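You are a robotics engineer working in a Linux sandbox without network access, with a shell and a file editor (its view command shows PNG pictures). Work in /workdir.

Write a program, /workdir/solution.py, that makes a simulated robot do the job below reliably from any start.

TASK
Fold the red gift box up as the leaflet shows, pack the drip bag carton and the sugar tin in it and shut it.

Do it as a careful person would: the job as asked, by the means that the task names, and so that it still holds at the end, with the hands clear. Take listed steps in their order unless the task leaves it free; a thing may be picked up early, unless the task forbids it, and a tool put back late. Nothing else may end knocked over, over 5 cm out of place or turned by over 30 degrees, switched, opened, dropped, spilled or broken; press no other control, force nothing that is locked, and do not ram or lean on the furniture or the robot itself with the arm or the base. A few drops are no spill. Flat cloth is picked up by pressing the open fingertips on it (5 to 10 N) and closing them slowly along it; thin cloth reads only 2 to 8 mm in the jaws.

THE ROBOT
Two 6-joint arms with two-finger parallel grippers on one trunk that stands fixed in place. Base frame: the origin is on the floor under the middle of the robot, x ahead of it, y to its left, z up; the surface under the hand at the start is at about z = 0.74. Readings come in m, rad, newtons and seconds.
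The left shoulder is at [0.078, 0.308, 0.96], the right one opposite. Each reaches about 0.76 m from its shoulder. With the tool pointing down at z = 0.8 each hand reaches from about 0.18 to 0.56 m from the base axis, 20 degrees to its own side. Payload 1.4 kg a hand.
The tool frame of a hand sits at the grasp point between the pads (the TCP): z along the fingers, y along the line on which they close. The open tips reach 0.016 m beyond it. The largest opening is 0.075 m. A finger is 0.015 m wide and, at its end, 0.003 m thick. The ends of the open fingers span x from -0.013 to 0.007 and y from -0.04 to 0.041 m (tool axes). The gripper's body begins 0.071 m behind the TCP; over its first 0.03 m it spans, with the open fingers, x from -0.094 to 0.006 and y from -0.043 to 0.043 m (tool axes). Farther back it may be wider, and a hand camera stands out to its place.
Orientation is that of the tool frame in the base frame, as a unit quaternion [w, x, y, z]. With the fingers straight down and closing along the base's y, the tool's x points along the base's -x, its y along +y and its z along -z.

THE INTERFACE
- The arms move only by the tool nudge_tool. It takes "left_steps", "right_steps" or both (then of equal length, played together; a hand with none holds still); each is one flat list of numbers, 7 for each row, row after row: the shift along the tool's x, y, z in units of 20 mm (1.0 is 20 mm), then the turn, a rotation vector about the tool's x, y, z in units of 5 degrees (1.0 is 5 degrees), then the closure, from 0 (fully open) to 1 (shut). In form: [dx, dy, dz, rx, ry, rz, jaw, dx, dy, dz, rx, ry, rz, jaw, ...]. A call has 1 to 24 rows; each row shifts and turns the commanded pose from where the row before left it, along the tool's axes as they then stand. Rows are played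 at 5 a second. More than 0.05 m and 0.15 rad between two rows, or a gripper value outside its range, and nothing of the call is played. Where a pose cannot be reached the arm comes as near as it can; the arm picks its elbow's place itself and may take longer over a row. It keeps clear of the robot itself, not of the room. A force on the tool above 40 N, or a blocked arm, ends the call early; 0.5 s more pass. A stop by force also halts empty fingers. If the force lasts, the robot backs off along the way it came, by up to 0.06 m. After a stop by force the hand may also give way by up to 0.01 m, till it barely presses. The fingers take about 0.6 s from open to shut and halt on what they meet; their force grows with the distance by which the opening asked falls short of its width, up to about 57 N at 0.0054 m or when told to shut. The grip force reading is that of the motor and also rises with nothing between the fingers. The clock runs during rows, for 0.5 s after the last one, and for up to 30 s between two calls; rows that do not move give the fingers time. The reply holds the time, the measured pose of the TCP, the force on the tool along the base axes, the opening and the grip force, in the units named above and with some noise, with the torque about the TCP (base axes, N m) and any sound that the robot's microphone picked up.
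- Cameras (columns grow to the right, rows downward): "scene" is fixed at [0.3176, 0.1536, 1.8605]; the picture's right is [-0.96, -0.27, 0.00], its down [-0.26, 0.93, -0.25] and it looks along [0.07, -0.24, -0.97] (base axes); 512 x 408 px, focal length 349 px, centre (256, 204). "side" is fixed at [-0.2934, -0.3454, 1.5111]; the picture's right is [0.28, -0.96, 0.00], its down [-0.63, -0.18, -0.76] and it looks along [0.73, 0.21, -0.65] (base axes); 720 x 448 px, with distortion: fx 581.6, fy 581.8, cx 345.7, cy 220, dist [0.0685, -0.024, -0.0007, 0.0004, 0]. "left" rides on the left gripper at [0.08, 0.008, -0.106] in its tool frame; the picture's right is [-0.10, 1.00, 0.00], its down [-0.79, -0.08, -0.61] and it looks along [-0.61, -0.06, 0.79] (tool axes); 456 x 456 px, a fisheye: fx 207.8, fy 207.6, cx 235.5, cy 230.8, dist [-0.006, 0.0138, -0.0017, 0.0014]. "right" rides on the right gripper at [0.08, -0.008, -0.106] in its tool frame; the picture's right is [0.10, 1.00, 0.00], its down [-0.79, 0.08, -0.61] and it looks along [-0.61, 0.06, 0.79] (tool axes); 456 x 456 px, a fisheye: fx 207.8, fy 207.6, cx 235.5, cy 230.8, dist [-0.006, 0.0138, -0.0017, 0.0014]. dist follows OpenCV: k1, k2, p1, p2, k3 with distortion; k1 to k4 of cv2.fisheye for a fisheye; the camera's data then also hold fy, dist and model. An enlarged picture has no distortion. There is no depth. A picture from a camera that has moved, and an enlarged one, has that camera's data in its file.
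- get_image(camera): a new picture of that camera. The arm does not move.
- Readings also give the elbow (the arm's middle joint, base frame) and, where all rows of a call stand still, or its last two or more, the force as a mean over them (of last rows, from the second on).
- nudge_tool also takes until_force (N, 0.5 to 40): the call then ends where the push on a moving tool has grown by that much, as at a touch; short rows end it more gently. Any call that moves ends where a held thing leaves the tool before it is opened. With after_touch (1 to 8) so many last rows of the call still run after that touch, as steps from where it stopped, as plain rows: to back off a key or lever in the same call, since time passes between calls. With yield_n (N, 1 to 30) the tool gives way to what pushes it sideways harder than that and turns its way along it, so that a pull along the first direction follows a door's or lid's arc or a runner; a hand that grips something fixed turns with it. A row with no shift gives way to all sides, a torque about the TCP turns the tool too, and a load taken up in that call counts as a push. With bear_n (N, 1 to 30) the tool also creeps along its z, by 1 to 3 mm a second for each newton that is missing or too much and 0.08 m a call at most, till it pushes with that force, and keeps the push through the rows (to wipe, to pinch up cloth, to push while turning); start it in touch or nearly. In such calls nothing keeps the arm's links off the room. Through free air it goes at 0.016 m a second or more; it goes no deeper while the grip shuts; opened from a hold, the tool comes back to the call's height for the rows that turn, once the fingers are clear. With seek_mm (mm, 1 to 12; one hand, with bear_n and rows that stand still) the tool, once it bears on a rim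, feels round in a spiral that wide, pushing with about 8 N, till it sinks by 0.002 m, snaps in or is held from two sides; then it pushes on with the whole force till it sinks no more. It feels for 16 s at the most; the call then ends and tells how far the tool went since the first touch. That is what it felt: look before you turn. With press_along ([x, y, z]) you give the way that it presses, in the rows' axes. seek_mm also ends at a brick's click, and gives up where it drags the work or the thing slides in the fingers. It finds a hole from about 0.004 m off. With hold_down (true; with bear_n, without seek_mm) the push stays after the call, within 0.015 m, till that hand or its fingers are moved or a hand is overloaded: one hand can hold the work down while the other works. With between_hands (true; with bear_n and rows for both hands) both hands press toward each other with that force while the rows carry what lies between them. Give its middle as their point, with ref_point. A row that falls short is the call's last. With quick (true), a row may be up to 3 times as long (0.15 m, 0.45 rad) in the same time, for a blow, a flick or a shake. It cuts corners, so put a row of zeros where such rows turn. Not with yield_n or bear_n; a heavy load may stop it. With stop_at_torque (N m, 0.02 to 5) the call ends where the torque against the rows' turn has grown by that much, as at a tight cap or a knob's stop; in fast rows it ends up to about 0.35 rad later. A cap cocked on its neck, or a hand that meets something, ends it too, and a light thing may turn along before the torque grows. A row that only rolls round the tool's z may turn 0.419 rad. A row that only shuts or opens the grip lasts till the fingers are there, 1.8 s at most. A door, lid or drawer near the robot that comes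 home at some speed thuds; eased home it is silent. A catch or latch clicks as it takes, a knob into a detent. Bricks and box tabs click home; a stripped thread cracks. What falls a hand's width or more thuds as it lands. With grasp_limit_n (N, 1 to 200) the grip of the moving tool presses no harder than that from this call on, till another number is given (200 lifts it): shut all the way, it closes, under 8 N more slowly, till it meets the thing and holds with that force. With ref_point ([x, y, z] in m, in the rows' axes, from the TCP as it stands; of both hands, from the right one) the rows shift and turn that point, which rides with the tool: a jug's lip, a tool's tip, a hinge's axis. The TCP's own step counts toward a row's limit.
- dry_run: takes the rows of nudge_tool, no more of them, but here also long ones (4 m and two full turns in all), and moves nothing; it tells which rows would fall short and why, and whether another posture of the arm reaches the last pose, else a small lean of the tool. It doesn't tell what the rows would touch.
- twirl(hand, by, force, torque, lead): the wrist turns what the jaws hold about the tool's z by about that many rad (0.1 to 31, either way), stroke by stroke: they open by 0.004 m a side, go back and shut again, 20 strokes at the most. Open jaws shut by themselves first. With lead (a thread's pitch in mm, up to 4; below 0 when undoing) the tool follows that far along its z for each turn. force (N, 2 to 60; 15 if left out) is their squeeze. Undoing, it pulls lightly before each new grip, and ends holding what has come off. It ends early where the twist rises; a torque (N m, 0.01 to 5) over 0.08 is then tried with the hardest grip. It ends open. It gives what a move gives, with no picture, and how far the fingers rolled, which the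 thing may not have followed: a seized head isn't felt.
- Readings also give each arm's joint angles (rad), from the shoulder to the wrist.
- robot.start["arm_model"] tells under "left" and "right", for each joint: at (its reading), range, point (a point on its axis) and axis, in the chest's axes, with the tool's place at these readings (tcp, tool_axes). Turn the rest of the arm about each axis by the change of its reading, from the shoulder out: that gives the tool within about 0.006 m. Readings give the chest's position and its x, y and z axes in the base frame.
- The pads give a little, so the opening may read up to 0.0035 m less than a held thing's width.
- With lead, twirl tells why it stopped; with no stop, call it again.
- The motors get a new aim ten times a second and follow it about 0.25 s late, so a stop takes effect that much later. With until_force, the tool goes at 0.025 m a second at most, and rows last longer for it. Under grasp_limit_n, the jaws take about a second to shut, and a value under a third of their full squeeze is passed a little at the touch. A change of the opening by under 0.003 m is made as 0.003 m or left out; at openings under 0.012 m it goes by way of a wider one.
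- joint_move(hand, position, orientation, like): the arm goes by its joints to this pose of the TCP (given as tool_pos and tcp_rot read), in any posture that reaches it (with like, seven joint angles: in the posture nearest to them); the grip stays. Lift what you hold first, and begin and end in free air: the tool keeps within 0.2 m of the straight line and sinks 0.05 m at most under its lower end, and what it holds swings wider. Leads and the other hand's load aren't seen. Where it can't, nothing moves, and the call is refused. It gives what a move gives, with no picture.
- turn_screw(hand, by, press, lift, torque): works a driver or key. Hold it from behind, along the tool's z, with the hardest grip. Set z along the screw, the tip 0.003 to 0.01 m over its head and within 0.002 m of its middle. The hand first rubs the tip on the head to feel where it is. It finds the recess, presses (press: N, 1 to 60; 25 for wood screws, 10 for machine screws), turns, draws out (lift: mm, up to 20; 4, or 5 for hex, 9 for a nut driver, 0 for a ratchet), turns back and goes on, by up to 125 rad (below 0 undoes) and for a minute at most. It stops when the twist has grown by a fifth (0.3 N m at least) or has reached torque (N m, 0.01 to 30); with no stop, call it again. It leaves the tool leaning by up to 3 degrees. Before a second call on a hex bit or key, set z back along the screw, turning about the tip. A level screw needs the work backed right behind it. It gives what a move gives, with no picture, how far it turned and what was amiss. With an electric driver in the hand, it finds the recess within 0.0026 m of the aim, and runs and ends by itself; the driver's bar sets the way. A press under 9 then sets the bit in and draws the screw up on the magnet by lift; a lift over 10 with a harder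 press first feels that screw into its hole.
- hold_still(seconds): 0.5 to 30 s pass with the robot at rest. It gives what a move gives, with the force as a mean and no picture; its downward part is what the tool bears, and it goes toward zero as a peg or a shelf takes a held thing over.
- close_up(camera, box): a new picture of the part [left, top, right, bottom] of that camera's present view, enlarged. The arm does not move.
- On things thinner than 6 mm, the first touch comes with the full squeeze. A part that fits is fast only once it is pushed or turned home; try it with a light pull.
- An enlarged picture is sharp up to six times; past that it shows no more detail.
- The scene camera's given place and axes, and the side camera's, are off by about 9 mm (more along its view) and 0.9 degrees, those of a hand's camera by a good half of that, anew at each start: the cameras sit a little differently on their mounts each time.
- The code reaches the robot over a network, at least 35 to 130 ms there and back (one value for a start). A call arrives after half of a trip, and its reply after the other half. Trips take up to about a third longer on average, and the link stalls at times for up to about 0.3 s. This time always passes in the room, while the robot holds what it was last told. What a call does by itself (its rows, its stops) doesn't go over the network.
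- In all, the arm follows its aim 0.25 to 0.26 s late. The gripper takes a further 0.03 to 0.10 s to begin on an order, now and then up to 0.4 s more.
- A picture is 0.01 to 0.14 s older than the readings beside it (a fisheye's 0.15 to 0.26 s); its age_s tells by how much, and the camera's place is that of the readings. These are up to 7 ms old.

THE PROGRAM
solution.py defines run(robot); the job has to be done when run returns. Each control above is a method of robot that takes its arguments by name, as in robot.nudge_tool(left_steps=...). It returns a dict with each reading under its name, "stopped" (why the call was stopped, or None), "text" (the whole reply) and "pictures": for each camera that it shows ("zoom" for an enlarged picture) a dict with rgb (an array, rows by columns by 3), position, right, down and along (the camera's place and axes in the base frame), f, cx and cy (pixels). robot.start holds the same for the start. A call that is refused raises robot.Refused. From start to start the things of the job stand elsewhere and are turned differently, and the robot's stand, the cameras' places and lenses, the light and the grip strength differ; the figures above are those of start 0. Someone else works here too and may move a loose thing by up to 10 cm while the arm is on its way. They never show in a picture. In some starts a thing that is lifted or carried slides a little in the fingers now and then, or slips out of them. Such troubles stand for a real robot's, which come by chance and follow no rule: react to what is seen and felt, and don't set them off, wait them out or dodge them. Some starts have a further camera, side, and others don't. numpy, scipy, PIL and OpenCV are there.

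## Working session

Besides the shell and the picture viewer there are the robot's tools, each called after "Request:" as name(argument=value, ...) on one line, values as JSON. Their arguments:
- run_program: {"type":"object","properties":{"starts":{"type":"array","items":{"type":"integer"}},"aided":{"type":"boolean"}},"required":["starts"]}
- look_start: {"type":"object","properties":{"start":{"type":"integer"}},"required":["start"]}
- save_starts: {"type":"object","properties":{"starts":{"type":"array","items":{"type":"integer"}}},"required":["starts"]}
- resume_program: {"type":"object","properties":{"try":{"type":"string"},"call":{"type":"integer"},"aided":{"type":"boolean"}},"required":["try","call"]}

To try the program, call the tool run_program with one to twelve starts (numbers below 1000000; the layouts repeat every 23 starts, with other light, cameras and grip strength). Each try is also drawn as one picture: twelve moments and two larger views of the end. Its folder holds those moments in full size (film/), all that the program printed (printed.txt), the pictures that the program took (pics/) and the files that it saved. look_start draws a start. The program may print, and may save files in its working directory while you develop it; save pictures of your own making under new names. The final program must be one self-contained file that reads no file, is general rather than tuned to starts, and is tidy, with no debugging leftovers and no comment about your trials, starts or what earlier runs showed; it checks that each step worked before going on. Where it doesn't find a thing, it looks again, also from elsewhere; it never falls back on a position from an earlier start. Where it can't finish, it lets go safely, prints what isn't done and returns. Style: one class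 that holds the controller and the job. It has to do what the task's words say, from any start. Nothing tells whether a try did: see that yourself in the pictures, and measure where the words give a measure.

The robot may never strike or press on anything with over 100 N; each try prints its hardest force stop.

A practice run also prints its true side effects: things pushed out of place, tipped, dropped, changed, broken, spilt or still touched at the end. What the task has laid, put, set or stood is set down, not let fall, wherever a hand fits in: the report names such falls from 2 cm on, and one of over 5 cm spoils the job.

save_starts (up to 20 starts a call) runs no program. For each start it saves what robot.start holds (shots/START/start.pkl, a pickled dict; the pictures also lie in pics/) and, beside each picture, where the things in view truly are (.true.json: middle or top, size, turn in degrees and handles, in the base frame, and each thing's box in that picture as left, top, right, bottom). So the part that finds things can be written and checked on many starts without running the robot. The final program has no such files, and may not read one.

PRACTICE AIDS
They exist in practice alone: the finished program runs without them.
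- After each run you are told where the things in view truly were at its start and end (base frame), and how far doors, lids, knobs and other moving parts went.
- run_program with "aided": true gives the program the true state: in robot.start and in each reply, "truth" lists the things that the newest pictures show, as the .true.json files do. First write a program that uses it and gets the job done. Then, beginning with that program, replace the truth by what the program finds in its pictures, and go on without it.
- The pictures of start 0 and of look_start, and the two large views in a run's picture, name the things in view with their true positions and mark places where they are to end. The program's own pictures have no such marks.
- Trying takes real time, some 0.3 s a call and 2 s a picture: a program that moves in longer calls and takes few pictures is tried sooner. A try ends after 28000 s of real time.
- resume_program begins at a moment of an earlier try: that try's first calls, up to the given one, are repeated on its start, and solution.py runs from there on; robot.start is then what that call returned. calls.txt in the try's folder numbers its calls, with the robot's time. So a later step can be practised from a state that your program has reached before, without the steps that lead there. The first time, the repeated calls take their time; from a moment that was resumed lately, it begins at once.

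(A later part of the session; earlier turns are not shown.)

```bash
cd /workdir && cat src/g_drag.py src/h_walls.py src/i_sides.py
```

```text
    # ------------------------------------------------------------ bringing the blank within reach

    def on_the_way(self, goal, share):
        """The blank's pose that far along toward a goal, turning about the middle of its outline."""
        yaw = self.box['yaw'] + share * wrap(goal['yaw'] - self.box['yaw'])
        x, y, _ = (1 - share) * self.at(0, 60) + share * self.at(0, 60, box=goal) - rz(yaw) @ [0, 60, 0]
        return dict(self.box, x=x, y=y, yaw=yaw)

    def on_table(self, p):
        """How far inside the table's edges these points lie."""
        return pick(self.table, (np.array(p, ndmin=3)[..., :2] - table_grid(0)[0, 0, :2]) / 4)

    def drag_turn(self, arm, p):
        toward = azimuth(arm.points[0] - p)
        return tool(toward + 30 * arm.sign, toward - 25 * arm.sign, np.interp(p[0], [300, 420], [3, 27]))

    def choose_spots(self, poses):
        """Two spots of the blank that the hands can follow farthest through these poses, and how far."""
        spots = np.array([(x, y) for x in (-190, -130, -65, 0, 65, 130, 190) for y in (-25, 25)]
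                         + [(x, y) for x in (-55, 0, 55) for y in (-80, 85, 140, 190, 240)], float)
        tracks = np.array([[self.at(*spot, box=pose) for pose in poses] for spot in spots])
        ground = np.minimum(tracks[..., 0] - 305, self.on_table(tracks) - 25)
        room = [np.minimum(560 - norm((tracks - arm.points[0])[..., :2]), ground) for arm in self.arms]
        apart = tracks[:, None] - tracks[None]
        margin = np.minimum(np.minimum(room[0][:, None], room[1][None]),
                            np.minimum(apart[..., 1] - 110, (norm(apart) - 260) / 2))
        score = np.clip(np.minimum.accumulate(margin, -1), -1, 60)
        score = (100 * (score >= 0) + score / len(poses)).sum(-1)
        i, j = np.unravel_index(score.argmax(), score.shape)
        return spots[[i, j]], (np.minimum.accumulate(margin[i, j]) >= 0).sum()

    def lies_at(self, goal, shift, turn):
        return norm(self.at(0, 0) - self.at(0, 0, box=goal)) < shift and abs(wrap(goal['yaw'] - self.box['yaw'])) < turn

    def drag_blank(self, attempt):
        """Slides the flat blank under the fingertips of both hands toward where it lies sideways."""
        poses = [self.on_the_way(self.sideways, share) for share in np.linspace(0, 1, 17)]
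        spots, count = self.choose_spots(poses)
        tracks = np.array([[self.at(*spot, HALF, pose) for pose in poses[:max(count, 2)]] for spot in spots])
        for arm, track in zip(self.arms, tracks):
            self.move(arm, *self.over(arm, track[0], self.drag_turn(arm, track[0]), 0, 90), way(track[0] + 15 * UP))
        pairs = [[way(track[0], step=6) for track in tracks], [way(force=-8 * UP, step=6)] * 2]
        for i in range(1, tracks.shape[1]):
            pairs.append([way(track[i], self.drag_turn(arm, track[i]), force=3 * unit(track[i] - track[i - 1]) - 8 * UP,
                              step=20) for arm, track in zip(self.arms, tracks)])
        self.move_both(*pairs)
        self.move_both([way(self.felt(arm), force=-4 * UP, step=6) for arm in self.arms])
        self.move_both([way(arm.p + 40 * UP, step=10) for arm in self.arms])

    # ------------------------------------------------------------ ways to fold a panel

    def on_panel(self, name, angle, radius, aside=0.):
        """A point in a panel folded to this angle, the way from its crease to that point, and the way it folds."""
        panel = PANELS[name]
        R, t = frames({**self.box, name: angle})[name]
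        return R @ (panel.crease + radius * panel.out + aside * abs(cross(panel.out, UP))) + t, R @ panel.out, R[:, 2]

    def against(self, name, angle, radius, aside, R, force=0., step=6, face=1):
        """A waypoint at which the shut fingertips push on the outer (1) or inner (-1) face of a panel at this angle."""
        p, _, normal = self.on_panel(name, angle, radius, aside)
        return way(p - face * (HALF + abs(normal @ R[:, :2]) @ [6, 2.5]) * normal, R, 0, face * force * normal, step)

    def height(self, name):
        """How high a panel's far edge stands over the table."""
        return self.on_panel(name, self.box[name], PANELS[name].length)[0][2] - self.box['z']

    def hold_down(self, arm, p, R, force, height=90):
        self.move(arm, *self.over(arm, p, R, 0, height), way(p + 12 * UP, step=15), way(p, step=5),
                  way(force=self.along(*force), step=12))

    def lift_edge(self, arm, name, length, aside, camera, angle, push):
        """Sets a flat run of panels aslant: one finger's pad presses on its cut edge and rolls up with it."""
        out = self.on_panel(name, 0, length)[1]

        def at_edge(a, off=NONE, push=0., lift=0., step=5.):
            edge, radial, normal = self.on_panel(name, a, length, aside)
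            R = tool(self.box['yaw'] + camera, azimuth(out), max(12 - a, -10))
            finger = R[:, 1] * np.sign(R[:, 1] @ out) * 17
            return way(edge - HALF * normal - finger + off, R, 34, lift * normal - push * radial, step)

        landing = at_edge(0, 8 * out)
        self.move(arm, *self.over(arm, landing.p, landing.R, 34, 90), at_edge(0, 8 * out + 12 * UP, step=20))
        self.move(arm, landing, way(rest=2), at_edge(0, 8 * out, 0, -3), at_edge(0, NONE, 2, -2.5, 3),
                  at_edge(0, NONE, max(push, 7), -2.5))
        self.move(arm, at_edge(0, NONE, push, -1))
        give = (arm.p - self.felt(arm)) @ out
        for a in np.arange(4, angle + 1, 4):
            self.move(arm, at_edge(a, NONE, push, .5, 2.5))
            if (arm.p - self.felt(arm)) @ self.on_panel(name, a, 0)[1] > give + 5:
                break
        self.wait(10)
        self.move(arm, at_edge(a, NONE, 3, 0, 10), at_edge(a, 30 * out, step=15))

    def overfold(self, arm, name, radius, aside, turn, start, goal, force, dwell):
        """Pushes a panel round to well past its place, holds it there for its crease to set, and lets it back."""
        def touching(a, push=0., step=6):
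            return self.against(name, a, radius, aside, turn(a), push, step)

        self.move(arm, *[touching(*point) for point in np.linspace((start, force / 5), (goal - 25, force), 9)])
        for _ in range(12):
            normal = self.on_panel(name, goal - 10, 0)[2]
            short = np.degrees((touching(goal).p - self.felt(arm)) @ normal / radius)
            if short < 2 or force > 23:
                break
            force = max(force, self.push(arm) @ normal + .5)
            self.move(arm, touching(goal - max(0, short - 25), force, 4))
        self.wait(dwell)
        self.box[name] = .59 * goal
        self.move(arm, *[touching(goal - back, min(force, 5) * share, 8)
                         for back, share in ((10, .7), (25, .4), (40, .2), (55, 0), (70, 0), (85, 0))])

    def pinch(self, arm):
        """Shuts the fingers slowly on a panel."""
        self.move(arm, *[way(opening=opening) for opening in np.linspace(arm.opening, 0, 8)], way(rest=3))
        if not .6 < self.gap(arm) < 4.5:
            raise Setback('the fingers did not shut on one panel')

    # ------------------------------------------------------------ front and back wall, with the blank lying sideways

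    def lengthwise(self, toward, lean):
        return self.hand(90 + 90 * self.hind.sign, toward, lean)

    def slant_lid(self, attempt):
        self.hold_down(self.fore, self.at(0, 100, HALF), self.lengthwise(-90, 40), (0, 3, -24), 130)
        self.lift_edge(self.hind, 'lid', 156.6, 0, 90 + 90 * self.hind.sign, 32, 10 + attempt)
        self.box['lid'] = 7

    def raise_front(self, attempt):
        """Rocks the blank on the lid's crease so that the front wall lifts, takes that and bends it over."""
        fore, hind = self.fore, self.hind
        camera = 90 + 90 * hind.sign

        def gripped(tilt, angle, opening, back=0., step=10):
            crease = np.array([-20. * hind.sign, 54 - 108 * cos(tilt), 108 * sin(tilt)])
            p = crease + (26 + back) * np.array([0, -cos(angle), sin(angle)])
            R = rz(self.box['yaw']) @ rx(90 - angle) @ tool(camera, camera, 28)
            return way(self.at(*p), R, opening, step=step)

        if attempt:
            self.slant_lid(attempt)
        before, scoop = gripped(11.5, 28, 68, 75, 20), gripped(11.5, 28, 68)
        self.move(fore, *self.over(fore, before.p, before.R, 68, 90), before)
        self.hold_down(hind, self.at(0, 150, HALF), self.lengthwise(90, 20), (0, 0, -5))
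        self.move(fore, way(scoop.p - self.along(0, 60), step=10), scoop)
        self.park(hind)
        self.pinch(fore)
        self.move(fore, *[gripped(0, angle, 0) for angle in np.linspace(45, 125, 7)])
        self.wait(4)
        self.move(fore, *[gripped(0, angle, 0) for angle in (105, 85, 72)], way(opening=30, rest=4),
                  gripped(0, 72, 30, 60))
        self.box['front'] = 72

    def push_front_over(self, attempt):
        def turn(a):
            return self.lengthwise(-90, np.interp(a, [60, 130], [48, 25]))

        aside = -22 * self.hind.sign
        self.move(self.fore, *self.reach(self.fore, self.against('front', 40, 48, aside, turn(0)).p, turn(0)))
        self.hold_down(self.hind, self.at(aside, 36, HALF), self.lengthwise(90, 30), (0, 0, -18))
        self.overfold(self.fore, 'front', 48, aside, turn, start=50, goal=150 + 4 * attempt, force=4, dwell=8)
        self.box.update({'left front ear': -35, 'right front ear': -35})

    def draw_back_up(self, attempt):
        """Takes the tuck flap and draws the back wall upright by it. It springs back to about half of that."""
        hind, camera = self.hind, 90 + 90 * self.hind.sign

        def gripped(opening=0, pull=0., away=0., step=12, **angles):
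            box = {**self.box, **angles}
            R, t = frames(box)['tuck']
            turn = rz(box['yaw']) @ rx(max(box['back'] + box['lid'] + box['tuck'], 28) - 90) @ tool(camera, camera, 25)
            return way(R @ [0, 236, 0] + t - away * turn[:, 2], turn, opening, pull * (R[:, 1] + R[:, 2] / 2), step)

        self.hold_down(self.fore, self.at(0, -12, HALF), self.lengthwise(-90, 25), (0, 0, -22))
        back = self.box['back'] + max(0, self.box['z'] + 30 - gripped().p[2]) / 3.1
        before = gripped(60, away=70, step=20, back=back)
        self.move(hind, *self.over(hind, before.p, before.R, 60, 130), before,
                  way(gripped(back=back).p + self.along(0, 62), step=10), gripped(60, step=8, back=back))
        self.pinch(hind)
        self.move(hind, *[gripped(pull=3, back=a, lid=10, tuck=-3) for a in np.linspace(22, 92, 6)])
        self.wait(15)
        self.move(hind, *[gripped(back=a, lid=9, tuck=0) for a in (75, 60, 45)], way(opening=30, rest=4),
                  gripped(30, away=70, back=45, lid=9, tuck=0))
        self.box['back'] = 45

    def push_back_over(self, attempt):
        def turn(a):
            return self.lengthwise(90, np.interp(a, [60, 130], [63, 42]))

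        self.hold_down(self.fore, self.at(0, -12, HALF), self.lengthwise(-90, 25), (0, 0, -22))
        self.move(self.hind, way(self.at(0, 290, 90), turn(0), 0), way(self.at(0, 250, 36), step=20),
                  way(self.at(0, 130, 30), step=15))
        self.overfold(self.hind, 'back', 53, 0, turn, start=40, goal=155 + 4 * attempt, force=4, dwell=8)
        self.move(self.hind, way(self.at(0, 240, 50), step=15))
        self.box.update({'left back ear': -40, 'right back ear': -40, 'lid': -35})

    def turn_box(self, attempt):
        """Slides the box by its front wall to where it stands between the hands, its lid away from the robot."""
        arm = self.hind

        def gripped(share, opening=0, away=0., step=12):
            box = {**self.box, **{key: self.box[key] + share * wrap(self.home[key] - self.box[key], period)
                                  for key, period in (('x', 4000), ('y', 4000), ('yaw', 360))}}
            R = rz(box['yaw']) @ tool(90 + 90 * arm.sign, 90 + 90 * arm.sign, 35)
            return way(self.at(-25 * arm.sign, -55, 26, box) - away * R[:, 2], R, opening, step=step)

        above = gripped(0, 36, 70, 20)
        self.move(arm, way([300, 150 * arm.sign, self.box['z'] + 250], above.R, 36),
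                  way([*gripped(0, away=130).p[:2], self.box['z'] + 240]), above, gripped(0, 36))
        self.pinch(arm)
        self.move(arm, *map(gripped, np.linspace(0, 1, 7)[1:]))
        self.move(arm, way(opening=30, rest=4), gripped(1, 30, 80))
        self.box.update(self.home, z=self.box['z'])
        self.stand_by(arm)

    # ------------------------------------------------------------ ears and side walls

    def sided(self, arm, camera, toward, lean):
        """A turn of the right hand at the box's right side, or its mirror image for the left."""
        return self.hand(*[90 + (90 - angle) * arm.sign for angle in (camera, toward)], lean)

    def beside(self, arm, x, y, z):
        """A point of the box frame, with x toward this arm's side."""
        return self.at(-arm.sign * x, y, z)

    def expect(self, arm, **angles):
        self.box.update({f'{arm.name} {name}'.replace('_', ' '): angle for name, angle in angles.items()})

    def stand_by(self, arm, height=110):
        self.move(arm, *self.rise(arm, height), way(self.beside(arm, 200, -20, height + 10)))

    def hold_floor(self, arm, press=15, brace=0):
        p, R = self.beside(arm, 35, 8, HALF + 3), self.sided(arm, -15, -30, 37)
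        self.hold_down(arm, p, R, (brace * arm.sign, 0, -press), 100)

    def ear_turn(self, arm, wall, angle=0):
        if wall == 'front':
            return self.sided(arm, -158, 3, 32)
        return self.sided(arm, *[np.interp(angle, [0, 80], ends) for ends in ((-100, -158), (-5, -48), (63, 42))])

    def ear_is_in(self, arm, wall):
        return self.box[f'{arm.name} {wall} ear'] >= 72

    def fold_ears(self, attempt, arm):
        self.hold_floor(self.other(arm))
        for wall, sign in (('back', 1), ('front', -1)):
            if not self.ear_is_in(arm, wall):
                self.move(arm, *self.reach(arm, self.beside(arm, 115, 112 * sign, 18), self.ear_turn(arm, wall)),
                          way(self.beside(arm, 119, 65 * sign, 16), step=12))
                self.overfold(arm, f'{arm.name} {wall} ear', 36, 69 * sign, lambda a: self.ear_turn(arm, wall, a),
                              start=-5, goal=150 + 5 * attempt, force=1.5, dwell=5)

    def is_plumb(self, wall):
        """A wall that leans in is in the way of the sides' tops. One that leans out holds its ears too high."""
        return 85 < self.box[wall] < 90.5

    def set_walls(self, attempt):
        arm = self.right
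        self.hold_floor(self.left)
        for wall in ('back', 'front'):
            if self.is_plumb(wall):
                continue
            now, face = self.box[wall], np.sign(88 - self.box[wall])
            radius, aside, *turn = NUDGES[wall, face]

            def touching(angle, force=0.):
                return self.against(wall, angle, radius, aside, self.sided(arm, *turn), force, 4, face)

            clear = touching(now - 18 * face)
            self.move(arm, *self.reach(arm, clear.p, clear.R))
            self.trace(arm, touching(now - 5 * face), *[touching(87 + face * (attempt - 2.5), 1.2 + 1.2 * face)] * 5)
            self.move(arm, clear)
            self.box[wall] = 88

    def across_side(self, arm, x, z, lean, opening, force=(0, 0), step=7):
        """A waypoint that puts the inner finger's tip at a place in the side wall's cross section."""
        R = rz(self.box['yaw']) @ ry(-arm.sign * lean) @ tool(-90, -90, 28)
        p = self.beside(arm, x + opening / 2 * cos(lean), -8, z - opening / 2 * sin(lean))
        return way(p, R, opening, self.along(-arm.sign * force[0], 0, force[1]), step)

    def under_side(self, arm, *angles, inset=0):
        radii = np.interp(angles, [10, 20, 35, 50], [108, 103, 99, 97]) - inset
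        return [self.across_side(arm, 96 + r * cos(a), r * sin(a), 38, max(0, a - 35), (-sin(a), cos(a)))
                for a, r in zip(angles, radii)]

    def over_side(self, arm, angle, radius, push, draw=0):
        """A waypoint that bends a side's upper part to this slope, about the top of its upright outer wall."""
        x, z = 93 + radius * cos(angle) + 2 * sin(angle), 59 + radius * sin(angle) - 2 * cos(angle)
        lean, above = np.interp(angle, [180, 220, 245], [38, 24, 8]), angle < 180
        force = (draw * cos(angle) - push * sin(angle)) * above, push * cos(angle) + draw * sin(angle)
        return self.across_side(arm, x, z, lean, max((99 - x) / cos(lean), 50 * above), force, 5)

    def curl(self, arm):
        return self.box[f'{arm.name} top'] + self.box[f'{arm.name} inner']

    def slant_side(self, attempt, arm):
        self.hold_floor(self.other(arm), 21, 3)
        self.lift_edge(arm, f'{arm.name} outer', 123, -40, -90, 28, 8.2 + min(attempt, 3))
        self.expect(arm, top=5, inner=8)

    def fold_side(self, attempt, arm):
        self.hold_floor(self.other(arm))
        if self.box[f'{arm.name} outer'] < 30:
            self.raise_side(arm)
        if self.curl(arm) < 60:
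            self.curl_side(arm)
        else:
            self.iron_side(arm)
        self.expect(arm, outer=51, top=55, inner=63)
        self.move(arm, *[self.over_side(arm, angle, 25, 5.7) for angle in (191, 206, 220)])
        self.wait(8)
        self.move(arm, *[self.over_side(arm, *point, 4, 2) for point in ((225, 32), (235, 36), (245, 36))])
        self.latch_side(arm)

    def raise_side(self, arm):
        """Scoops a slanting side up. It springs back half way."""
        above = self.across_side(arm, 235, 20, 38, 0, step=20)
        self.move(arm, *self.over(arm, above.p, above.R, 0, 70), above)
        self.move(arm, self.across_side(arm, 235, 6, 38, 0, step=12), self.across_side(arm, 208, 6, 38, 0, step=5),
                  *self.under_side(arm, 10, 20, 35, 50, 65, 80, 92, 100, 80, 60, 45, 35))
        self.expect(arm, outer=48)

    def curl_side(self, arm):
        """Pushes a half raised side upright and bends it over the ears."""
        start = self.under_side(arm, 30)[0]
        if norm(arm.p - start.p) > 30:
            self.move(arm, *self.reach(arm, start.p + self.along(-40 * arm.sign, 0), start.R), start)
        self.move(arm, *self.under_side(arm, 35, 50, 65, 80, 92, inset=13))
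        self.move(arm, *[self.over_side(arm, angle, 25, push) for angle, push in np.linspace((105, 2), (177, 4.5), 6)])

    def iron_side(self, arm):
        """Pushes a curled side upright with one finger, and presses its ridge flat with the other's pad."""
        points = [self.across_side(arm, 96 + 48 * cos(angle) - 60 * cos(38), 48 * sin(angle) + 60 * sin(38), 38, 60)
                  for angle in (32, 45, 60, 75, 90)]
        self.move(arm, *self.reach(arm, points[0].p, points[0].R, 60), *points)
        self.move(arm, *[self.across_side(arm, 73, z, 58, 44, force, 5)
                         for z, force in ((80, (-2, 0)), (54, (-3, -2)), (52, (-6, -22)))])
        self.wait(8)

    def latch_side(self, arm):
        """Squeezes a side's tabs over their slots, draws them in with a light grip and presses them home."""
        clicks = self.clicks
        self.move(self.other(arm), way(force=-4 * UP, step=10))
        for _ in range(3):
            self.move(arm, self.across_side(arm, 66, 11, 0, 31, (0, -3), 4), way(rest=2))
            self.move(arm, *[self.across_side(arm, x, 11, 0, gap, step=4) for x, gap in ((74, 22), (82, 14), (90, 0))],
                      way(rest=5))
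            if self.gap(arm) < 11:
                break
        off = dot(self.felt(arm) - arm.p, self.along(1, 0)) * self.along(1, 0)
        for grip in (13, 9):
            self.move(arm, way(force=-21 * UP, step=8, rest=4), grasp_limit_n=grip)
        self.move(arm, way(arm.p + off, step=12), way(opening=30, rest=4), way(arm.p + off + 64 * UP, step=12),
                  grasp_limit_n=200)
        ridge = self.beside(arm, 88, 0, 61) + off
        self.move(arm, way(ridge + 14 * UP, self.sided(arm, -130, -60, 20), 0, rest=3))
        self.settle(arm)
        self.move(arm, way(arm.p - 13 * UP, step=4), way(force=-23 * UP, step=6))
        self.move(arm, way(step=10), way(arm.p + 30 * UP, step=10))
        if self.clicks == clicks:
            raise Setback('the tabs did not click')
        self.latched.add(arm.name)
        self.expect(arm, outer=90, top=90, inner=90, front_ear=90, back_ear=90)
```

```bash
cd /workdir && cat src/j_pack.py src/k_lid.py src/l_job.py
```

```text
    # ------------------------------------------------------------ the carton and the tin

    def spot(self, thing, arm, p):
        """Looks closely for a thing around a point. Tells whether it is there."""
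        for _ in range(3):
            view = self.view_from(arm, p, 85 if arm else 120)
            score, found, yaw = search_thing(view, thing, grid_around(p, 120, 2), 3)
            if score > .62 and norm(found - p) < 45:
                self.places[thing.name] = found, yaw
                return True
            if score < .4 or norm(found - p) < 45:
                break
            p = found
        return False

    def find_thing(self, thing):
        """Finds a thing on the table, from above or else through the hands' cameras, moving them if need be."""
        for place in HOVERS:
            self.hover(*place)
            self.wait(.5)
            for arm in (None, *self.arms):
                score, p, _ = search_thing(self.view_from(arm), thing, table_grid(self.box['z'] + THING_HEIGHT), 9,
                                           self.table > 8)
                if score > .45 and self.spot(thing, arm, p):
                    return
        raise Trouble(f'the {thing.name} was not found')

    def nearest_arm(self, thing):
        return self.left if self.places[thing.name][0][1] > 0 else self.right

    def margin(self, arm, p, R):
        """How many degrees the joints keep from their limits at a pose; below zero if it is out of reach."""
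        q, miss = solve(arm, p, R)
        q = q - arm.errors[:6]
        room = min((p + R @ point)[0] - radius for point, radius in HAND_BULK) - MOUNT_FRONT
        return min(np.degrees(np.minimum(q - arm.low, arm.high - q).min()) - 2 - miss, room / 2)

    def choose_grip(self, arm, places, leans):
        """For each place and turn of a thing, the turn of a hand that holds it across; and the joints' margin."""
        def best_turn(p, yaw, lean):
            turns = [tool(camera, camera, lean) for camera in (yaw, yaw + 180)]
            margins = [min(self.margin(arm, p + height * UP, R) for height in (0, 70)) for R in turns]
            return turns[np.argmax(margins)], max(margins)

        options = [list(zip(*[best_turn(*place, lean) for place in places])) for lean in leans]
        scores = [min(15, *margins) - abs(lean) / 5 for (_, margins), lean in zip(options, leans)]
        turns, margins = options[np.argmax(scores)]
        return turns, min(margins)

    def take(self, arm, thing, goal, leans):
        """Lifts a thing just off the table. Gives the turn of the hand that will lay it as the goal asks."""
        def grip():
            p, yaw = self.places[thing.name]
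            p = np.array([*p[:2], self.box['z'] + 5])
            turns, margin = self.choose_grip(arm, [(p, yaw), goal], leans)
            if margin < -4:
                raise Setback(f'the {thing.name} is out of reach')
            return p, *turns

        p, first, _ = grip()
        self.move(arm, *self.over(arm, p, first, WIDE, 70), way(rest=3))
        if not self.spot(thing, arm, self.places[thing.name][0]):
            raise Setback(f'the {thing.name} is no longer there')
        p, first, last = grip()
        self.move(arm, way(p + 70 * UP, first))
        for height, step in ((25, 30), (0, 6)):
            self.move(arm, way(p + height * UP, step=step, rest=1))
            there = self.spot(thing, arm, p + 13 * UP)
            if not there or (abs((self.places[thing.name][0] - p)[:2] @ first[:2, :2]) > [15, 8]).any():
                raise Setback(f'the {thing.name} has moved')
        if self.felt(arm)[2] > p[2] + 8:
            raise Setback(f'a finger has landed on the {thing.name}')
        self.settle(arm)
        self.move(arm, way(opening=62), way(opening=0, rest=8), grasp_limit_n=thing.squeeze)
        self.carry(arm, thing, way(arm.p + 14 * UP, step=6))
        return last

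    def carry(self, arm, thing, *points):
        for point in points:
            self.move(arm, point)
            if not 48 < self.gap(arm) < 60:
                raise Setback(f'the {thing.name} is not in the fingers')

    def set_down(self, arm, thing, p):
        self.carry(arm, thing, way(p + 12 * UP, step=12))
        self.move(arm, way(p, force=-2 * UP, step=4), way(rest=2), way(opening=64, rest=4))
        self.move(arm, way(step=10), way(arm.p + 85 * UP, step=12), grasp_limit_n=200)
        self.places[thing.name] = p + 13 * UP, azimuth(arm.R[:, 0])

    def work_area(self):
        """A mask on the table's grid of where the card or the hands are yet to sweep low over the table."""
        x, y = self.home['x'], self.hind.sign * 290
        areas = [laid(oblong(400, 560), x, 0, 0), laid(oblong(500, 400), x, 0, 0), laid(oblong(130, 180), x, y, 0)]
        for share in np.linspace(0, 1, 12) if self.box['back'] < 45 else ():
            pose = self.on_the_way(self.sideways, share)
            areas += [laid(1.1 * panel.outline, pose['x'], pose['y'], pose['yaw']) for panel in PANELS.values()]
        return stamp(table_grid(0), *areas)

    def is_handy(self, thing):
        """Whether a thing is out of the way, and can be taken so that it will lie lengthwise in the box."""
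        p, yaw = self.places[thing.name]
        places = [(p - 13 * UP, yaw), (self.at(0, 0, 8, self.home), self.home['yaw'])]
        return (not (stamp(table_grid(0), laid(oblong(*THING_OUTLINE), *p[:2], yaw)) * self.work_area()).any()
                and self.choose_grip(self.nearest_arm(thing), places, PACKING_LEANS)[1] > 0)

    def put_aside(self, attempt, thing):
        arm, (p, yaw), grid = self.nearest_arm(thing), self.places[thing.name], table_grid(self.box['z'] + 5)
        free = np.maximum(self.bare_table, stamp(grid, laid(oblong(130, 85), *p[:2], yaw))) > self.work_area()
        room = 4 * cv2.distanceTransform(free.astype(np.uint8), cv2.DIST_L2, 5)
        distance = norm((grid - arm.points[0])[..., :2])
        strain = np.maximum(abs(distance - 400) - 70, 350 - grid[..., 0]).clip(0)
        cost = 30 * (75 - room).clip(0) + strain ** 2 / 8 + norm(grid - p)
        goal = grid.reshape(-1, 3)[cost.argmin()]
        yaw = azimuth(goal - arm.points[0]) + np.clip(wrap(yaw - azimuth(goal - arm.points[0]), 180), -45, 45)
        self.carry(arm, thing, way(goal + 14 * UP, self.take(arm, thing, (goal, yaw), range(-20, 61, 5)), step=15))
        self.set_down(arm, thing, goal)

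    def put_in(self, attempt, thing, level):
        arm, goal = self.nearest_arm(thing), self.at(0, 2, HALF + 6.5 + level)
        last = self.take(arm, thing, (goal, self.box['yaw']), PACKING_LEANS)
        self.carry(arm, thing, way(self.beside(arm, 260, 15, 19), last, step=20),
                   way(self.beside(arm, 170, -5, 84), step=15), way(self.at(0, 0, 84), step=15))
        self.set_down(arm, thing, goal)

    def is_packed(self, thing):
        p, yaw = self.places[thing.name]
        corners = laid(oblong(*THING_OUTLINE), *self.in_box_frame(p)[:2], yaw - self.box['yaw'])
        return (abs(corners) < [90, 60]).all()

    # ------------------------------------------------------------ the lid

    def on_tuck(self, arm, lid, tuck=0., opening=0, away=0., press=0., step=12):
        """A waypoint that has the tuck flap between the fingers, from this arm's side."""
        placed = frames({**self.box, 'lid': lid, 'tuck': tuck})
        R, t = placed['tuck']
        camera, slope = 90 + 90 * arm.sign, self.box['back'] + lid + tuck
        twist = rz(arm.sign * max(0, 108 - slope) * .45)
        turn = rz(self.box['yaw']) @ rx(slope - 90) @ twist @ tool(camera, camera, 63)
        p = R @ [-45 * arm.sign, 238, 0] + t - away * turn[:, 2]
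        return way(p, turn, opening, -press * placed['lid'][0][:, 1], step)

    def hold_lid_upright(self, arm):
        """Takes the tuck flap and draws the lid forward by it, while the other hand holds the box down by a corner."""
        other, lid, tuck = self.other(arm), self.box['lid'], self.box['tuck']
        self.hold_down(other, self.beside(other, 91, -26, 62), self.sided(other, -152, -62, 42), (0, 0, -14), 110)
        entry = self.on_tuck(arm, lid, tuck)
        self.move(arm, *self.reach(arm, entry.p, entry.R, 65, 150))
        self.move(arm, *[self.on_tuck(arm, angle, tuck, gap) for angle, gap in np.linspace((lid, 65), (18, 20), 6)])
        self.box['lid'] = 18
        self.pinch(arm)
        self.move(arm, self.on_tuck(arm, 18, tuck, press=7, step=6))

    def let_lid_go(self, arm, lid, tuck):
        self.move(arm, self.on_tuck(arm, lid, tuck, press=2), way(opening=30, rest=4),
                  self.on_tuck(arm, lid, tuck, 30, 130))
        self.box.update(lid=lid, tuck=tuck)

    def fold_wing(self, attempt, arm):
        def turn(a):
            return self.sided(arm, *[np.interp(a, [0, 130], ends) for ends in ((-100, -150), (-10, -70), (63, 63))])

        name = f'{arm.name} wing'
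        self.hold_lid_upright(self.other(arm))
        self.stand_by(arm)
        self.move(arm, *self.reach(arm, self.against(name, -35, 45, 175, turn(0)).p, turn(0)))
        self.overfold(arm, name, 34 - attempt, 175, turn, start=-10, goal=160 + 3 * attempt, force=2.7, dwell=5)
        self.stand_by(arm, 150)
        self.let_lid_go(self.other(arm), 5, self.box['tuck'])

    def fold_tuck(self, attempt):
        """Bends the tuck flap little past square, as its spring is what will hold the lid shut."""
        arm = self.left
        self.hold_lid_upright(arm)
        self.move(arm, *[self.on_tuck(arm, 18 - .42 * tuck, tuck, press=6) for tuck in np.linspace(15, 104, 7)])
        self.wait(5)
        self.move(arm, self.on_tuck(arm, -15, 80, press=2))
        self.let_lid_go(arm, -3, 56)

    def on_lid(self, name, radius, lid, tuck, tilt, opening, force=(0, 0), away=0.):
        """A waypoint that has the right hand's lower finger on the tuck flap, or its upper finger on the lid."""
        R = rz(self.box['yaw']) @ rx(tilt) @ tool(0, 0, 20)
        panel, t = frames({**self.box, 'back': 91, 'lid': lid, 'tuck': tuck})[name]
        across = R[:, 1] * np.sign(R[2, 1]) * (opening if name == 'tuck' else -opening) / 2
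        p = panel @ (PANELS[name].crease + [0, radius, -HALF - away]) + t
        return way(p + across, R, opening, self.along(0, *force), 6)

    def astride(self, lid, *rest):
        """A waypoint with one finger on the tuck flap and the other level with the lid."""
        normal, hinge = self.along(0, -cos(lid + 1), -sin(lid + 1)), self.on_lid('lid', 0, lid, *rest).p
        near, far = [(self.on_lid('tuck', radius, lid, *rest).p - hinge) @ normal for radius in (0, 1)]
        return self.on_lid('tuck', min(36, near / (near - far)), lid, *rest)

    def back_box(self, force):
        behind = self.against('back', 90, 48, 0, self.sided(self.left, -70, 12, 48))
        self.move(self.left, *self.reach(self.left, behind.p + self.along(0, 12), behind.R, height=150), behind)
        self.settle(self.left)
        self.move(self.left, way(force=self.along(0, -force)))

    def lead_tuck_in(self, start, tuck):
        """One finger steers the tuck flap in behind the front wall, while its fellow brings the lid down.

        A lid that has been down before is limp: it bears no push from above till the flap is in.
        """
        limp, first = start > 30, np.array([start, tuck, np.interp(start, [0, 35, 50], [12, 27, 30])])
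        above = self.on_lid('tuck', 36, *first, 42, away=20)
        lowering = np.linspace(first + [0, 8, 0], np.maximum(first - [3, 0, 0], [35, 72, 27]), 6)[1:]
        self.move(self.right, *self.reach(self.right, above.p, above.R, 42, 150), self.on_lid('tuck', 36, *first, 42),
                  *[self.on_lid('tuck', 36, *angles, 42, (0, 0 if limp else -1)) for angles in lowering])
        self.back_box(2.8 if limp else 1)
        self.trace(self.right, *[
            self.astride(max(lid, start - 6), *rest, (ahead, 0 if limp and lid < start + 6 else down))
            for lid, *rest, (ahead, down) in TUCKING])

    def shut_lid(self, attempt):
        left, right = self.arms
        lid, tuck = self.box['lid'] + self.box['back'] - 91, self.box['tuck']
        if lid > 58 and tuck > 90:
            self.back_box(0)
            above = self.on_lid('lid', 78, lid, tuck, 30, 44, away=15)
            self.move(right, *self.reach(right, above.p, above.R, 44, 150))
        else:
            self.lead_tuck_in(lid, tuck)
        for lid, tilt, force in ((70, 30, 2), (74, 18, 2), (80, 10, 2), (86, 6, 3)):
            self.move(right, self.on_lid('lid', 78, lid, 90, tilt, 44, (0, -force)))
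        self.move(left, way(step=4), way(left.p + self.along(0, 15), step=6))
        self.box.update(lid=90, tuck=90)
        if self.felt(right)[2] > right.p[2] + 12:
            raise Setback('the lid does not go down')
        self.move(right, self.on_lid('lid', 78, 89, 90, 5, 44, (0, -12)))
        self.wait(8)
        self.move(right, *self.rise(right, 140))

    # ------------------------------------------------------------ the job

    def let_go(self):
        """Ends all pushing and gripping, and takes the hands away."""
        for _ in range(3):
            try:
                for arm in self.arms:
                    self.move(arm, way(opening=min(self.gap(arm) + 12, WIDE), rest=3), grasp_limit_n=200)
                self.park(*self.arms)
                break
            except Setback as setback:
                print(f'letting go: {setback}')
        for arm in self.arms:
            self.adopt_reading(arm)

    def achieve(self, goal, reached, step, *args, check=None, attempts=4):
        """Takes a step and looks at what came of it, till its goal is reached."""
        for attempt in range(attempts):
            if reached():
                return
            try:
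                step(attempt, *args)
                self.park(*sorted(self.arms, key=lambda arm: norm(arm.force)))
            except Setback as setback:
                print(f'{goal}: {setback}')
                self.let_go()
            (check or self.look)()
        if not reached():
            raise Trouble(f'{goal} failed {attempts} times')

    def choose_home(self, width, least):
        """Picks the place where the box is worked on: near the robot, but with the table under this much of it."""
        x = np.arange(least, 451.)
        inside = self.on_table([[(ahead, y) for ahead in x] for y in (-width / 2, width / 2)]).min(0)
        self.home = dict(x=x[np.minimum(inside, 56).argmax()], y=0, z=self.box['z'], yaw=-90)

    def prepare(self):
        self.hover(*HOVERS[0])
        self.calibrate(FIRST_STATIONS)
        self.hover(*HOVERS[0])
        self.bare_table, whole = find_table(self.view_from(None), self.box['z'])
        self.table = 4 * cv2.distanceTransform(whole, cv2.DIST_L2, 5)
        self.choose_home(460, 400)
        self.hind, self.fore = self.arms if cos(self.box['yaw']) > 0 else self.arms[::-1]
        side = self.hind.sign
        self.sideways = dict(self.home, x=max(self.home['x'], 420), y=-50 * side, yaw=90 - 90 * side)
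        for thing in (CARTON, TIN):
            self.make_handy(thing)
        self.achieve('sliding the flat box within reach', lambda: self.lies_at(self.sideways, 15, 6), self.drag_blank,
                     check=self.find_blank, attempts=9)
        self.calibrate(SECOND_STATIONS)

    def check_thing(self, thing):
        if not self.spot(thing, None, self.places[thing.name][0]):
            self.find_thing(thing)

    def make_handy(self, thing):
        self.find_thing(thing)
        self.achieve(f'putting the {thing.name} aside', lambda: self.is_handy(thing), self.put_aside, thing,
                     check=lambda: self.check_thing(thing), attempts=6)

    def bring_home(self):
        self.achieve('turning the box', lambda: self.lies_at(self.home, 22, 8), self.turn_box)

    def fold_walls(self):
        self.achieve('slanting the lid', lambda: self.height('tuck') > 16, self.slant_lid)
        self.achieve('raising the front wall', lambda: self.box['front'] > 52, self.raise_front)
        self.achieve('creasing the front wall', lambda: self.box['front'] > 86, self.push_front_over)
        self.achieve('slanting the lid', lambda: self.height('tuck') > 10, self.slant_lid)
        self.achieve('raising the back wall', lambda: self.box['back'] > 35, self.draw_back_up)
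        self.achieve('creasing the back wall', lambda: self.box['back'] > 86, self.push_back_over)

    def fold_sides(self):
        walls = ('front', 'back')
        for arm in self.arms:
            self.bring_home()
            self.achieve(f'folding the {arm.name} ears', lambda: all(self.ear_is_in(arm, wall) for wall in walls),
                         self.fold_ears, arm)
        self.achieve('setting the walls upright', lambda: all(map(self.is_plumb, walls)), self.set_walls, attempts=7)
        for arm in (self.right, self.left):
            self.bring_home()
            self.achieve(f'slanting the {arm.name} side', lambda: self.height(f'{arm.name} inner') > 9,
                         self.slant_side, arm, attempts=6)
            self.achieve(f'folding the {arm.name} side', lambda: arm.name in self.latched, self.fold_side, arm)

    def pack(self):
        self.choose_home(100, 392)
        self.bring_home()
        for thing, level in ((CARTON, 0), (TIN, THING_HEIGHT)):
            self.make_handy(thing)
            self.achieve(f'packing the {thing.name}', lambda: self.is_packed(thing), self.put_in, thing, level,
                         check=lambda: (self.look(), self.check_thing(thing)), attempts=6)

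    def shut(self):
        for arm in self.arms:
            self.bring_home()
            self.achieve(f'folding the {arm.name} wing', lambda: self.box[f'{arm.name} wing'] > 88, self.fold_wing, arm)
        self.achieve('folding the tuck flap', lambda: self.box['tuck'] > 42, self.fold_tuck)
        self.achieve('shutting the lid', lambda: is_shut(self.box), self.shut_lid, attempts=3)

    def work(self):
        stages = [('the walls are not up', self.prepare), ('the walls are not up', self.fold_walls),
                  ('the sides are not folded', self.fold_sides), ('the things are not packed', self.pack),
                  ('the lid is not shut', self.shut)]
        for done, (_, stage) in enumerate(stages):
            try:
                stage()
            except (Trouble, Setback, self.robot.Refused) as why:
                print(f'Not finished ({why}):', ', '.join(dict(stages[done:])))
                self.let_go()
                return
        print('The box is folded, packed and shut.')


def run(robot):
    GiftPacker(robot).work()
```

```bash
cd /workdir && cat dev.py; cat S; ls runs | tail -20
```

```text
# ================================================================ DEV ONLY
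import pickle, sys, time, builtins, traceback, glob, copy
sys.path.insert(0, '/workdir')
np.set_printoptions(suppress=True, linewidth=220, precision=1)
def log(*a):
    with open('log.txt', 'a') as f: builtins.print(*a, file=f)
TN = {'front wall': 'front', 'back wall': 'back', 'lid': 'lid', 'tuck flap': 'tuck'}
for _s in ('left', 'right'):
    for _a, _b in (('front ear', 'front ear'), ('back ear', 'back ear'), ('outer wall', 'outer'), ('wall top', 'top'), ('inner wall', 'inner'), ('lid wing', 'wing')): TN[f'{_s} {_a}'] = f'{_s} {_b}'
def short(n): return ''.join(w[0] for w in n.split()).upper() if ' ' in n else n
class Proxy:
    def __init__(s, robot): s._r = robot; s.n = 0; s.start = robot.start; s.Refused = robot.Refused; s.T = {}; s.heard = []; s.note(robot.start)
    raw = []
    def note(s, r):
        s.raw = s.raw[-3:] + [np.asarray(p['rgb']) for p in r.get('pictures', {}).values()]
        for t in r.get('truth', []): s.T[TN.get(t['name'].replace('red gift box ', ''), t['name'])] = t
        if r.get('stopped'): log('   STOPPED', s.n, r['stopped'])
        for l in r.get('text', '').split('\n'):
            if 'short' in l: log('   SHORT', s.n, l[:5], l[l.find('('):][:90])
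            if re.search('click|thud|sound|heard|crack', l): log('   HEARD', s.n, l[:160])
    def __getattr__(s, k):
        def f(**kw):
            s.n += 1; r = getattr(s._r, k)(**kw); s.note(r); return r
        return f
class Dev(GiftPacker):
    verbose = False
    def angles(s): return {k: t['now'] for k, t in s.robot.T.items() if 'now' in t and k in PANELS}
    def tell(s, *a):
        T = s.robot.T; b = T.get('red gift box'); pose = ''
        if b and hasattr(s, 'gauge'): pose = 'dbox %s' % (np.r_[rz(-s.box['yaw']) @ (np.array(b['centre']) * 1000 + s.gauge[:3] - s.at(0, 0)), wrap(b['yaw'] + s.gauge[3] - s.box['yaw']), b['tilt']].round().astype(int))
        if pose == getattr(s, 'oldpose', ''): pose = ''
        else: s.oldpose = pose
        A = s.angles(); old = getattr(s, 'told', {}); s.told = {k: v if abs(v - old.get(k, 0)) > .9 else old.get(k, 0) for k, v in A.items()}
        log(f'[{s.robot.n}]', *a, pose, ' '.join(f'{short(k)}={v:.0f}' for k, v in sorted(A.items()) if abs(v - old.get(k, 0)) > .9))
    def set_gauge(s):
        b = s.robot.T.get('red gift box')
        if b: s.gauge = np.r_[s.at(0, 0) - np.array(b['centre']) * 1000, wrap(s.box['yaw'] - b['yaw'])]; log('gauge', s.gauge)
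    def cheat(s): s.box.update(s.angles())
    def relocate(s):
        b = s.robot.T['red gift box']; x, y, _ = np.array(b['centre']) * 1000 + s.gauge[:3]; s.box.update(x=x, y=y, yaw=b['yaw'] + s.gauge[3]); s.cheat()
    aid = True; looks = 0
    def calibrate(s, st): super().calibrate(st); s.set_gauge(); s.tell('cal', [len(x.sights) for x in s.sessions], 'real %.0f' % (time.time() - T0))
    def view_from(s, *a):
        v = super().view_from(*a); w = copy.copy(v); w.image = cv2.imencode('.png', s.robot.raw[-1])[1]; s.robot.views = getattr(s.robot, '__dict__').get('views', [])[-11:] + [w]; return v
    def look(s):
        s.robot.views = []; guess = dict(s.box); seen = s.seen = getattr(s, 'seen', None) or dict(s.box); s.looks += 1
        try: super().look()
        finally:
            b = s.robot.T.get('red gift box'); truth = dict(s.box); n = len(s.robot.views); o = f'views={n} ' if n > 3 else ''
            if b:
                x, y, _ = np.array(b['centre']) * 1000 + s.gauge[:3]; truth.update(s.angles(), x=x, y=y, yaw=b['yaw'] + s.gauge[3])
                o += ' '.join(f'{short(k)}={s.box[k]:.0f}/{truth[k]:.0f}' for k in truth if abs(wrap(s.box[k] - truth[k])) > dict(x=3, y=3, yaw=2, front=2.6, back=2.6, lid=4).get(k, 25 if k[-3:] in ('top', 'ner') else 12 if 'wing' in k else 7))
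            else: o += '%.0f,%.0f,%.0f ' % (s.box['x'], s.box['y'], s.box['yaw']) + ' '.join(f'{short(k)}={s.box[k]:.0f}' for k in PANELS if abs(s.box[k] - seen[k]) > 2.5)
            if o: log('  LOOK', o)
            pickle.dump((s.robot.views[-3:], guess, truth, s.goal, seen), open(f'look{s.looks:02}.pkl', 'wb'))
    def spot(s, thing, arm, p):
        ok = super().spot(thing, arm, p); t = s.robot.T.get(thing.name)
        if t and ok:
            p, yaw = s.places[thing.name]; e = np.r_[((p - np.array(t['centre']) * 1000 - s.gauge[:3]) @ rz(t['yaw']))[:2], wrap(yaw - t['yaw'] - s.gauge[3], 180)]
            if abs(e).max() > 5: log('   spot', thing.name[:4], arm and arm.name, e.round())
        if not ok: log('   spot FAILED', thing.name, arm and arm.name)
        return ok
    def achieve(s, goal, reached, step, *a, **k):
        def logged(attempt, *a):
            s.goal = goal; s.save(f'c{s.robot.n}', f'>> {step.__name__} {attempt or ""}'); step(attempt, *a)
        super().achieve(goal, reached, logged, *a, **k)
    def wait(s, t):
        super().wait(t)
        if t > 1: s.tell('  dwell')
    def pinch(s, arm): super().pinch(arm); s.tell('  pinch %.1f' % s.gap(arm))
    def loc(s, p): return rz(-s.box['yaw']) @ (p - s.at(0, 0))
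    def order(s, arm):
        r = super().order(arm); m = solve(arm, arm.p, arm.R, arm.q)[1]
        if m > 3 and m > getattr(s, 'miss', (0,))[0]: s.miss = (int(m), arm.name, arm.p.round().tolist(), arm.q.round(2).tolist())
        return r
    def play(s, plans, **kw):
        ok = super().play(plans, **kw)
        if hasattr(s, 'miss'): log('   IK MISS', s.robot.n, s.miss); del s.miss
        if s.verbose: s.tell(*[f'{a.name[0]} {s.loc(a.p).round().astype(int)} e{(s.loc(s.felt(a)) - s.loc(a.p)).round().astype(int)} F{(rz(-s.box["yaw"]) @ s.push(a)).round().astype(int)} o{s.gap(a):.0f}' for a, _ in plans])
        return ok
    split = False
    def move(s, arm, *points, **kw):
        if not s.split: return super().move(arm, *points, **kw)
        k = next((i for i, p in enumerate(points) if p.step <= s.split), len(points) - 1)
        return all([GiftPacker.move(s, arm, *points[:k + 1], **kw)] + [GiftPacker.move(s, arm, p, **kw) for p in points[k + 1:]])
    def shot(s, p=(0, 0, 40), r=170):
        v = s.side; P = s.at(*p); s.enlarged('side', v, project(v, P), r * v.focus[0] / norm(P - v.p))
    def save(s, name, note='SAVED'):
        d = copy.deepcopy({k: v for k, v in s.__dict__.items() if k not in ('robot', 'reading', 'verbose', 'split')})
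        for v in [v for x in d['sessions'] for _, v, _ in x.sights] + [z[0] for a in d['arms'] for z in a.sightings]: v.image = None
        for v in [d['scene'], d['side']] + [a.view for a in d['arms']]:
            if v: v.image = np.zeros(v.image.shape[:2], bool)
        pickle.dump((d, s.robot.n, s.robot.T), open(f'{name}.pkl', 'wb')); s.tell(''); log(note)
T0 = time.time()
def begin(robot, state=None):
    P = Proxy(robot)
    if state is None:
        s = Dev(P); s.side = make_view(robot.start['pictures']['side']) if 'side' in robot.start['pictures'] else None; return s
    run, name = state.split('/')
    d, P.n, T = pickle.load(open(glob.glob(f'/workdir/runs/{run}*/{name}.pkl')[0], 'rb')); P.T = {**T, **P.T}
    s = Dev.__new__(Dev); s.__dict__.update(d); s.robot = P; s.reading = robot.start; s.seen = dict(s.box)
    for a in s.arms:
        if len(a.aim) == 2: a.aim = a.sent = (*a.aim, a.opening)
    return s
def run(robot):
    try: main(robot)
    except Exception: log('\n'.join(l[:150] for l in traceback.format_exc().split('\n') if not l.startswith('    '))[-700:])
def need(s, name, lo, hi):
    v = s.angles()[name]
    if not lo <= v <= hi: s.shot(); raise Trouble(f'{name}={v}')
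def watch(*names, split=False):
    for n in names:
        def f(s, *a, _o=getattr(Dev, n), **k):
            s.verbose, s.split = True, split
            try: return _o(s, *a, **k)
            finally: s.verbose = s.split = False
        f.__name__ = n; setattr(Dev, n, f)
#!/bin/bash
# ./S run start [from] [to] : compact log
sed -n "/${3:-.}/,/${4:-NEVER}/p" /workdir/runs/$1_start$2/log.txt | sed 's/stopped in //; s/; the commanded pose.*//; s/^\[[0-9]*\] *dwell/~/; s/  */ /g; s/ $//' | cut -c1-150 | tr '\n' '|' | sed 's/|>>/\n>>/g'; echo
077_start49
077_start51
077_start54
077_start56
077_start57
077_start58
077_start61
077_start62
078_start57
079_start57
080_start57
081_start57
082_start24
082_start40
082_start41
082_start42
082_start43
082_start45
082_start49
082_start54
```

```bash
cd /workdir && ./S 082 24 fold_wing; ./S 082 43 fold_wing; ./S 082 49 fold_wing; ./S 077 56 fold_wing
```

```text
>> fold_wing|[520] pinch 2.9 dbox [ 1 -1 0 1 0] back=91 lid=14 tuck=1|~ dbox [ 3 7 0 -2 0] LW=160|[539] dbox [ 0 -1 0 0 0] LW=94 lid=4 tuck=-1
>> turn_box|[542] pinch 2.2|[550] back=90
>> fold_wing|[557] pinch 2.1 dbox [-1 -1 0 0 0] lid=18 tuck=1|~ dbox [-2 7 0 3 0] lid=16 RW=81 tuck=7|[576] dbox [ 0 -1 0 0 0] lid=4 RW=62 tuck=-0
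>> fold_wing 1|[583] pinch 2.1 lid=18 tuck=1|~ dbox [-5 11 0 4 0] lid=17 RW=84 tuck=5|[602] dbox [-1 -1 0 0 0] lid=4 RW=64 tuck=-1
>> fold_wing 2|[609] pinch 2.1 lid=18 tuck=1| IK MISS 614 (6, 'right', [520.0, -159.0, 900.0], [-0.03, 1.25, 0.53, 1.53, 0.48, -0.19])|~ dbox [-2 5 0 2 0] RW=157 tuck=2|[628] dbox [-1 -1 0 0 0] lid=4 RW=89 tuck=-0
>> fold_tuck|[635] pinch 2.1 lid=18 tuck=2|~ dbox [ 1 4 0 -2 0] lid=-14 tuck=97|[649] dbox [0 0 0 0 0] lid=2 tuck=55
>> shut_lid| IK MISS 652 (33, 'right', [491.0, 17.0, 966.0], [0.59, 1.0, 0.36, 1.53, 1.21, -1.45])|~ dbox [ 1 -1 0 0 0] back=91 lid=91 tuck=88| LOOK lid=87/91 tuck=102/88|[681] END t=1765 real 1962 dbox [-1 0 0 0 0]|
>> fold_wing|[534] pinch 2.1 back=91 lid=13 tuck=3|~ dbox [ 1 7 0 -3 0] back=90 LW=84 lid=12 tuck=7|[553] dbox [1 0 0 0 0] LW=65 lid=4 tuck=-0
>> fold_wing 1|[560] pinch 2.1 LBE=90 LFE=90 LO=90 lid=16 tuck=1|~ dbox [ 1 6 0 -2 0] LO=90 LW=172 lid=14 tuck=5|[579] dbox [-1 0 0 0 0] LW=101 lid=4 tuck=-0
>> turn_box|[582] pinch 2.1 dbox [-1 1 0 0 0]|[590] dbox [0 0 0 0 0]
>> fold_wing|[597] pinch 2.1 lid=17 RO=90 tuck=3|~ dbox [-2 7 0 2 0] RO=90 RW=158 tuck=4|[616] dbox [1 0 0 0 0] lid=4 RW=92 tuck=1
>> fold_tuck|[623] pinch 2.1 dbox [0 1 0 0 0] lid=18 RO=90 tuck=2|~ back=87 lid=-20 tuck=102|[637] dbox [0 0 0 0 0] back=89 lid=-1 RO=90 tuck=58
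>> shut_lid|~ dbox [-1 0 0 0 0] back=91 lid=91 tuck=88|[669] END t=1760 real 1881 dbox [1 0 0 0 0]|
>> fold_wing|[513] pinch 2.3 back=91 LO=90 lid=14 tuck=2|~ dbox [ 1 6 0 -2 0] LO=90 LW=156 lid=16|[532] dbox [0 1 0 1 0] LW=92 lid=4 tuck=-1
>> turn_box|[535] pinch 2.3|[543]
>> fold_wing| SHORT 546 right (row 24: the arm would meet the robot's body; short by 0.011 m and 0.035 rad)| SHORT 549 right (row 4: the arm would meet the robot's body; short by 0.011 m and 0.035 rad)| SHORT 552 right (row 4: the arm would meet the robot's body; short by 0.014 m and 0.052 rad)| SHORT 555 right (row 4: the arm would meet the robot's body; short by 0.012 m and 0.052 rad)| SHORT 558 right (row 4: the arm would meet the robot's body; short by 0.009 m and 0.035 rad)|[572]
>> fold_wing 1| SHORT 576 right (row 1: the arm would meet the robot's body; short by 0.021 m and 0.07 rad)| SHORT 579 right (row 4: the arm would meet the robot's body; short by 0.024 m and 0.087 rad)| SHORT 582 right (row 4: the arm would meet the robot's body; short by 0.022 m and 0.07 rad)| SHORT 585 right (row 4: the arm would meet the robot's body; short by 0.025 m and 0.087 rad)| SHORT 588 right (row 4: the arm would meet the robot's body; short by 0.022 m and 0.087 rad)|[602] dbox [0 0 0 0 0]
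>> fold_wing 2| SHORT 606 right (row 1: the arm would meet the robot's body; short by 0.004 m and 0.017 rad)| SHORT 609 right (row 3: the arm would meet the robot's body; short by 0.009 m and 0.035 rad)| SHORT 612 right (row 3: the arm would meet the robot's body; short by 0.018 m and 0.052 rad)| SHORT 615 right (row 3: the arm would meet the robot's body; short by 0.012 m and 0.035 rad)| SHORT 618 right (row 3: the arm would meet the robot's body; short by 0.004 m and 0.017 rad)|[632] dbox [1 1 0 1 0]
>> fold_wing 3| SHORT 636 right (row 3: the arm would meet the robot's body; short by 0.01 m and 0.035 rad)| SHORT 639 right (row 3: the arm would meet the robot's body; short by 0.022 m and 0.087 rad)| SHORT 642 right (row 3: the arm would meet the robot's body; short by 0.02 m and 0.07 rad)| SHORT 645 right (row 3: the arm would meet the robot's body; short by 0.021 m and 0.07 rad)| SHORT 648 right (row 3: the arm would meet the robot's body; short by 0.021 m and 0.07 rad)|[668] END t=1580 real 1590 dbox [0 2 0 1 0] lid=3|
>> fold_wing|[519] pinch 2.1 back=91 lid=12 tuck=8|~ dbox [ 2 7 0 -1 0] LW=85 lid=14 tuck=7|[538] dbox [-1 0 0 0 0] back=90 LW=66 lid=4 tuck=1
>> fold_wing 1|[545] pinch 2.1 lid=15 tuck=6|~ dbox [ 2 8 0 -2 0] LW=87 tuck=9|[564] dbox [-1 -1 0 1 0] LW=84 lid=4 tuck=2
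>> fold_wing 2|[571] pinch 2.1 lid=15 tuck=8|~ dbox [0 2 0 0 0] LW=162 lid=16|[589] dbox [-1 0 0 0 0] LW=92 lid=4 tuck=3
>> turn_box|[592] pinch 2.1 dbox [0 2 0 0 0] lid=3|[600] dbox [-2 -1 0 0 0]
>> fold_wing|[607] pinch 2.1 lid=18 tuck=5|~ dbox [-3 6 0 2 0] RW=172 tuck=6|[626] dbox [-1 -1 0 0 0] lid=4 RW=101 tuck=1
>> fold_tuck|[633] pinch 2.1 lid=20 RBE=90 RFE=90 RO=90 tuck=3| IK MISS 635 (4, 'left', [472.0, 50.0, 904.0], [0.41, 0.58, 2.57, -1.45, 0.95, -1.48])|~ dbox [-1 0 0 0 0] lid=-17 tuck=98|[647] lid=3 RO=90 tuck=54
>> shut_lid|~ dbox [-1 0 0 1 0] back=91 lid=91 tuck=88|[679] END t=1760 real 2015 dbox [-1 -1 0 0 0]|
```

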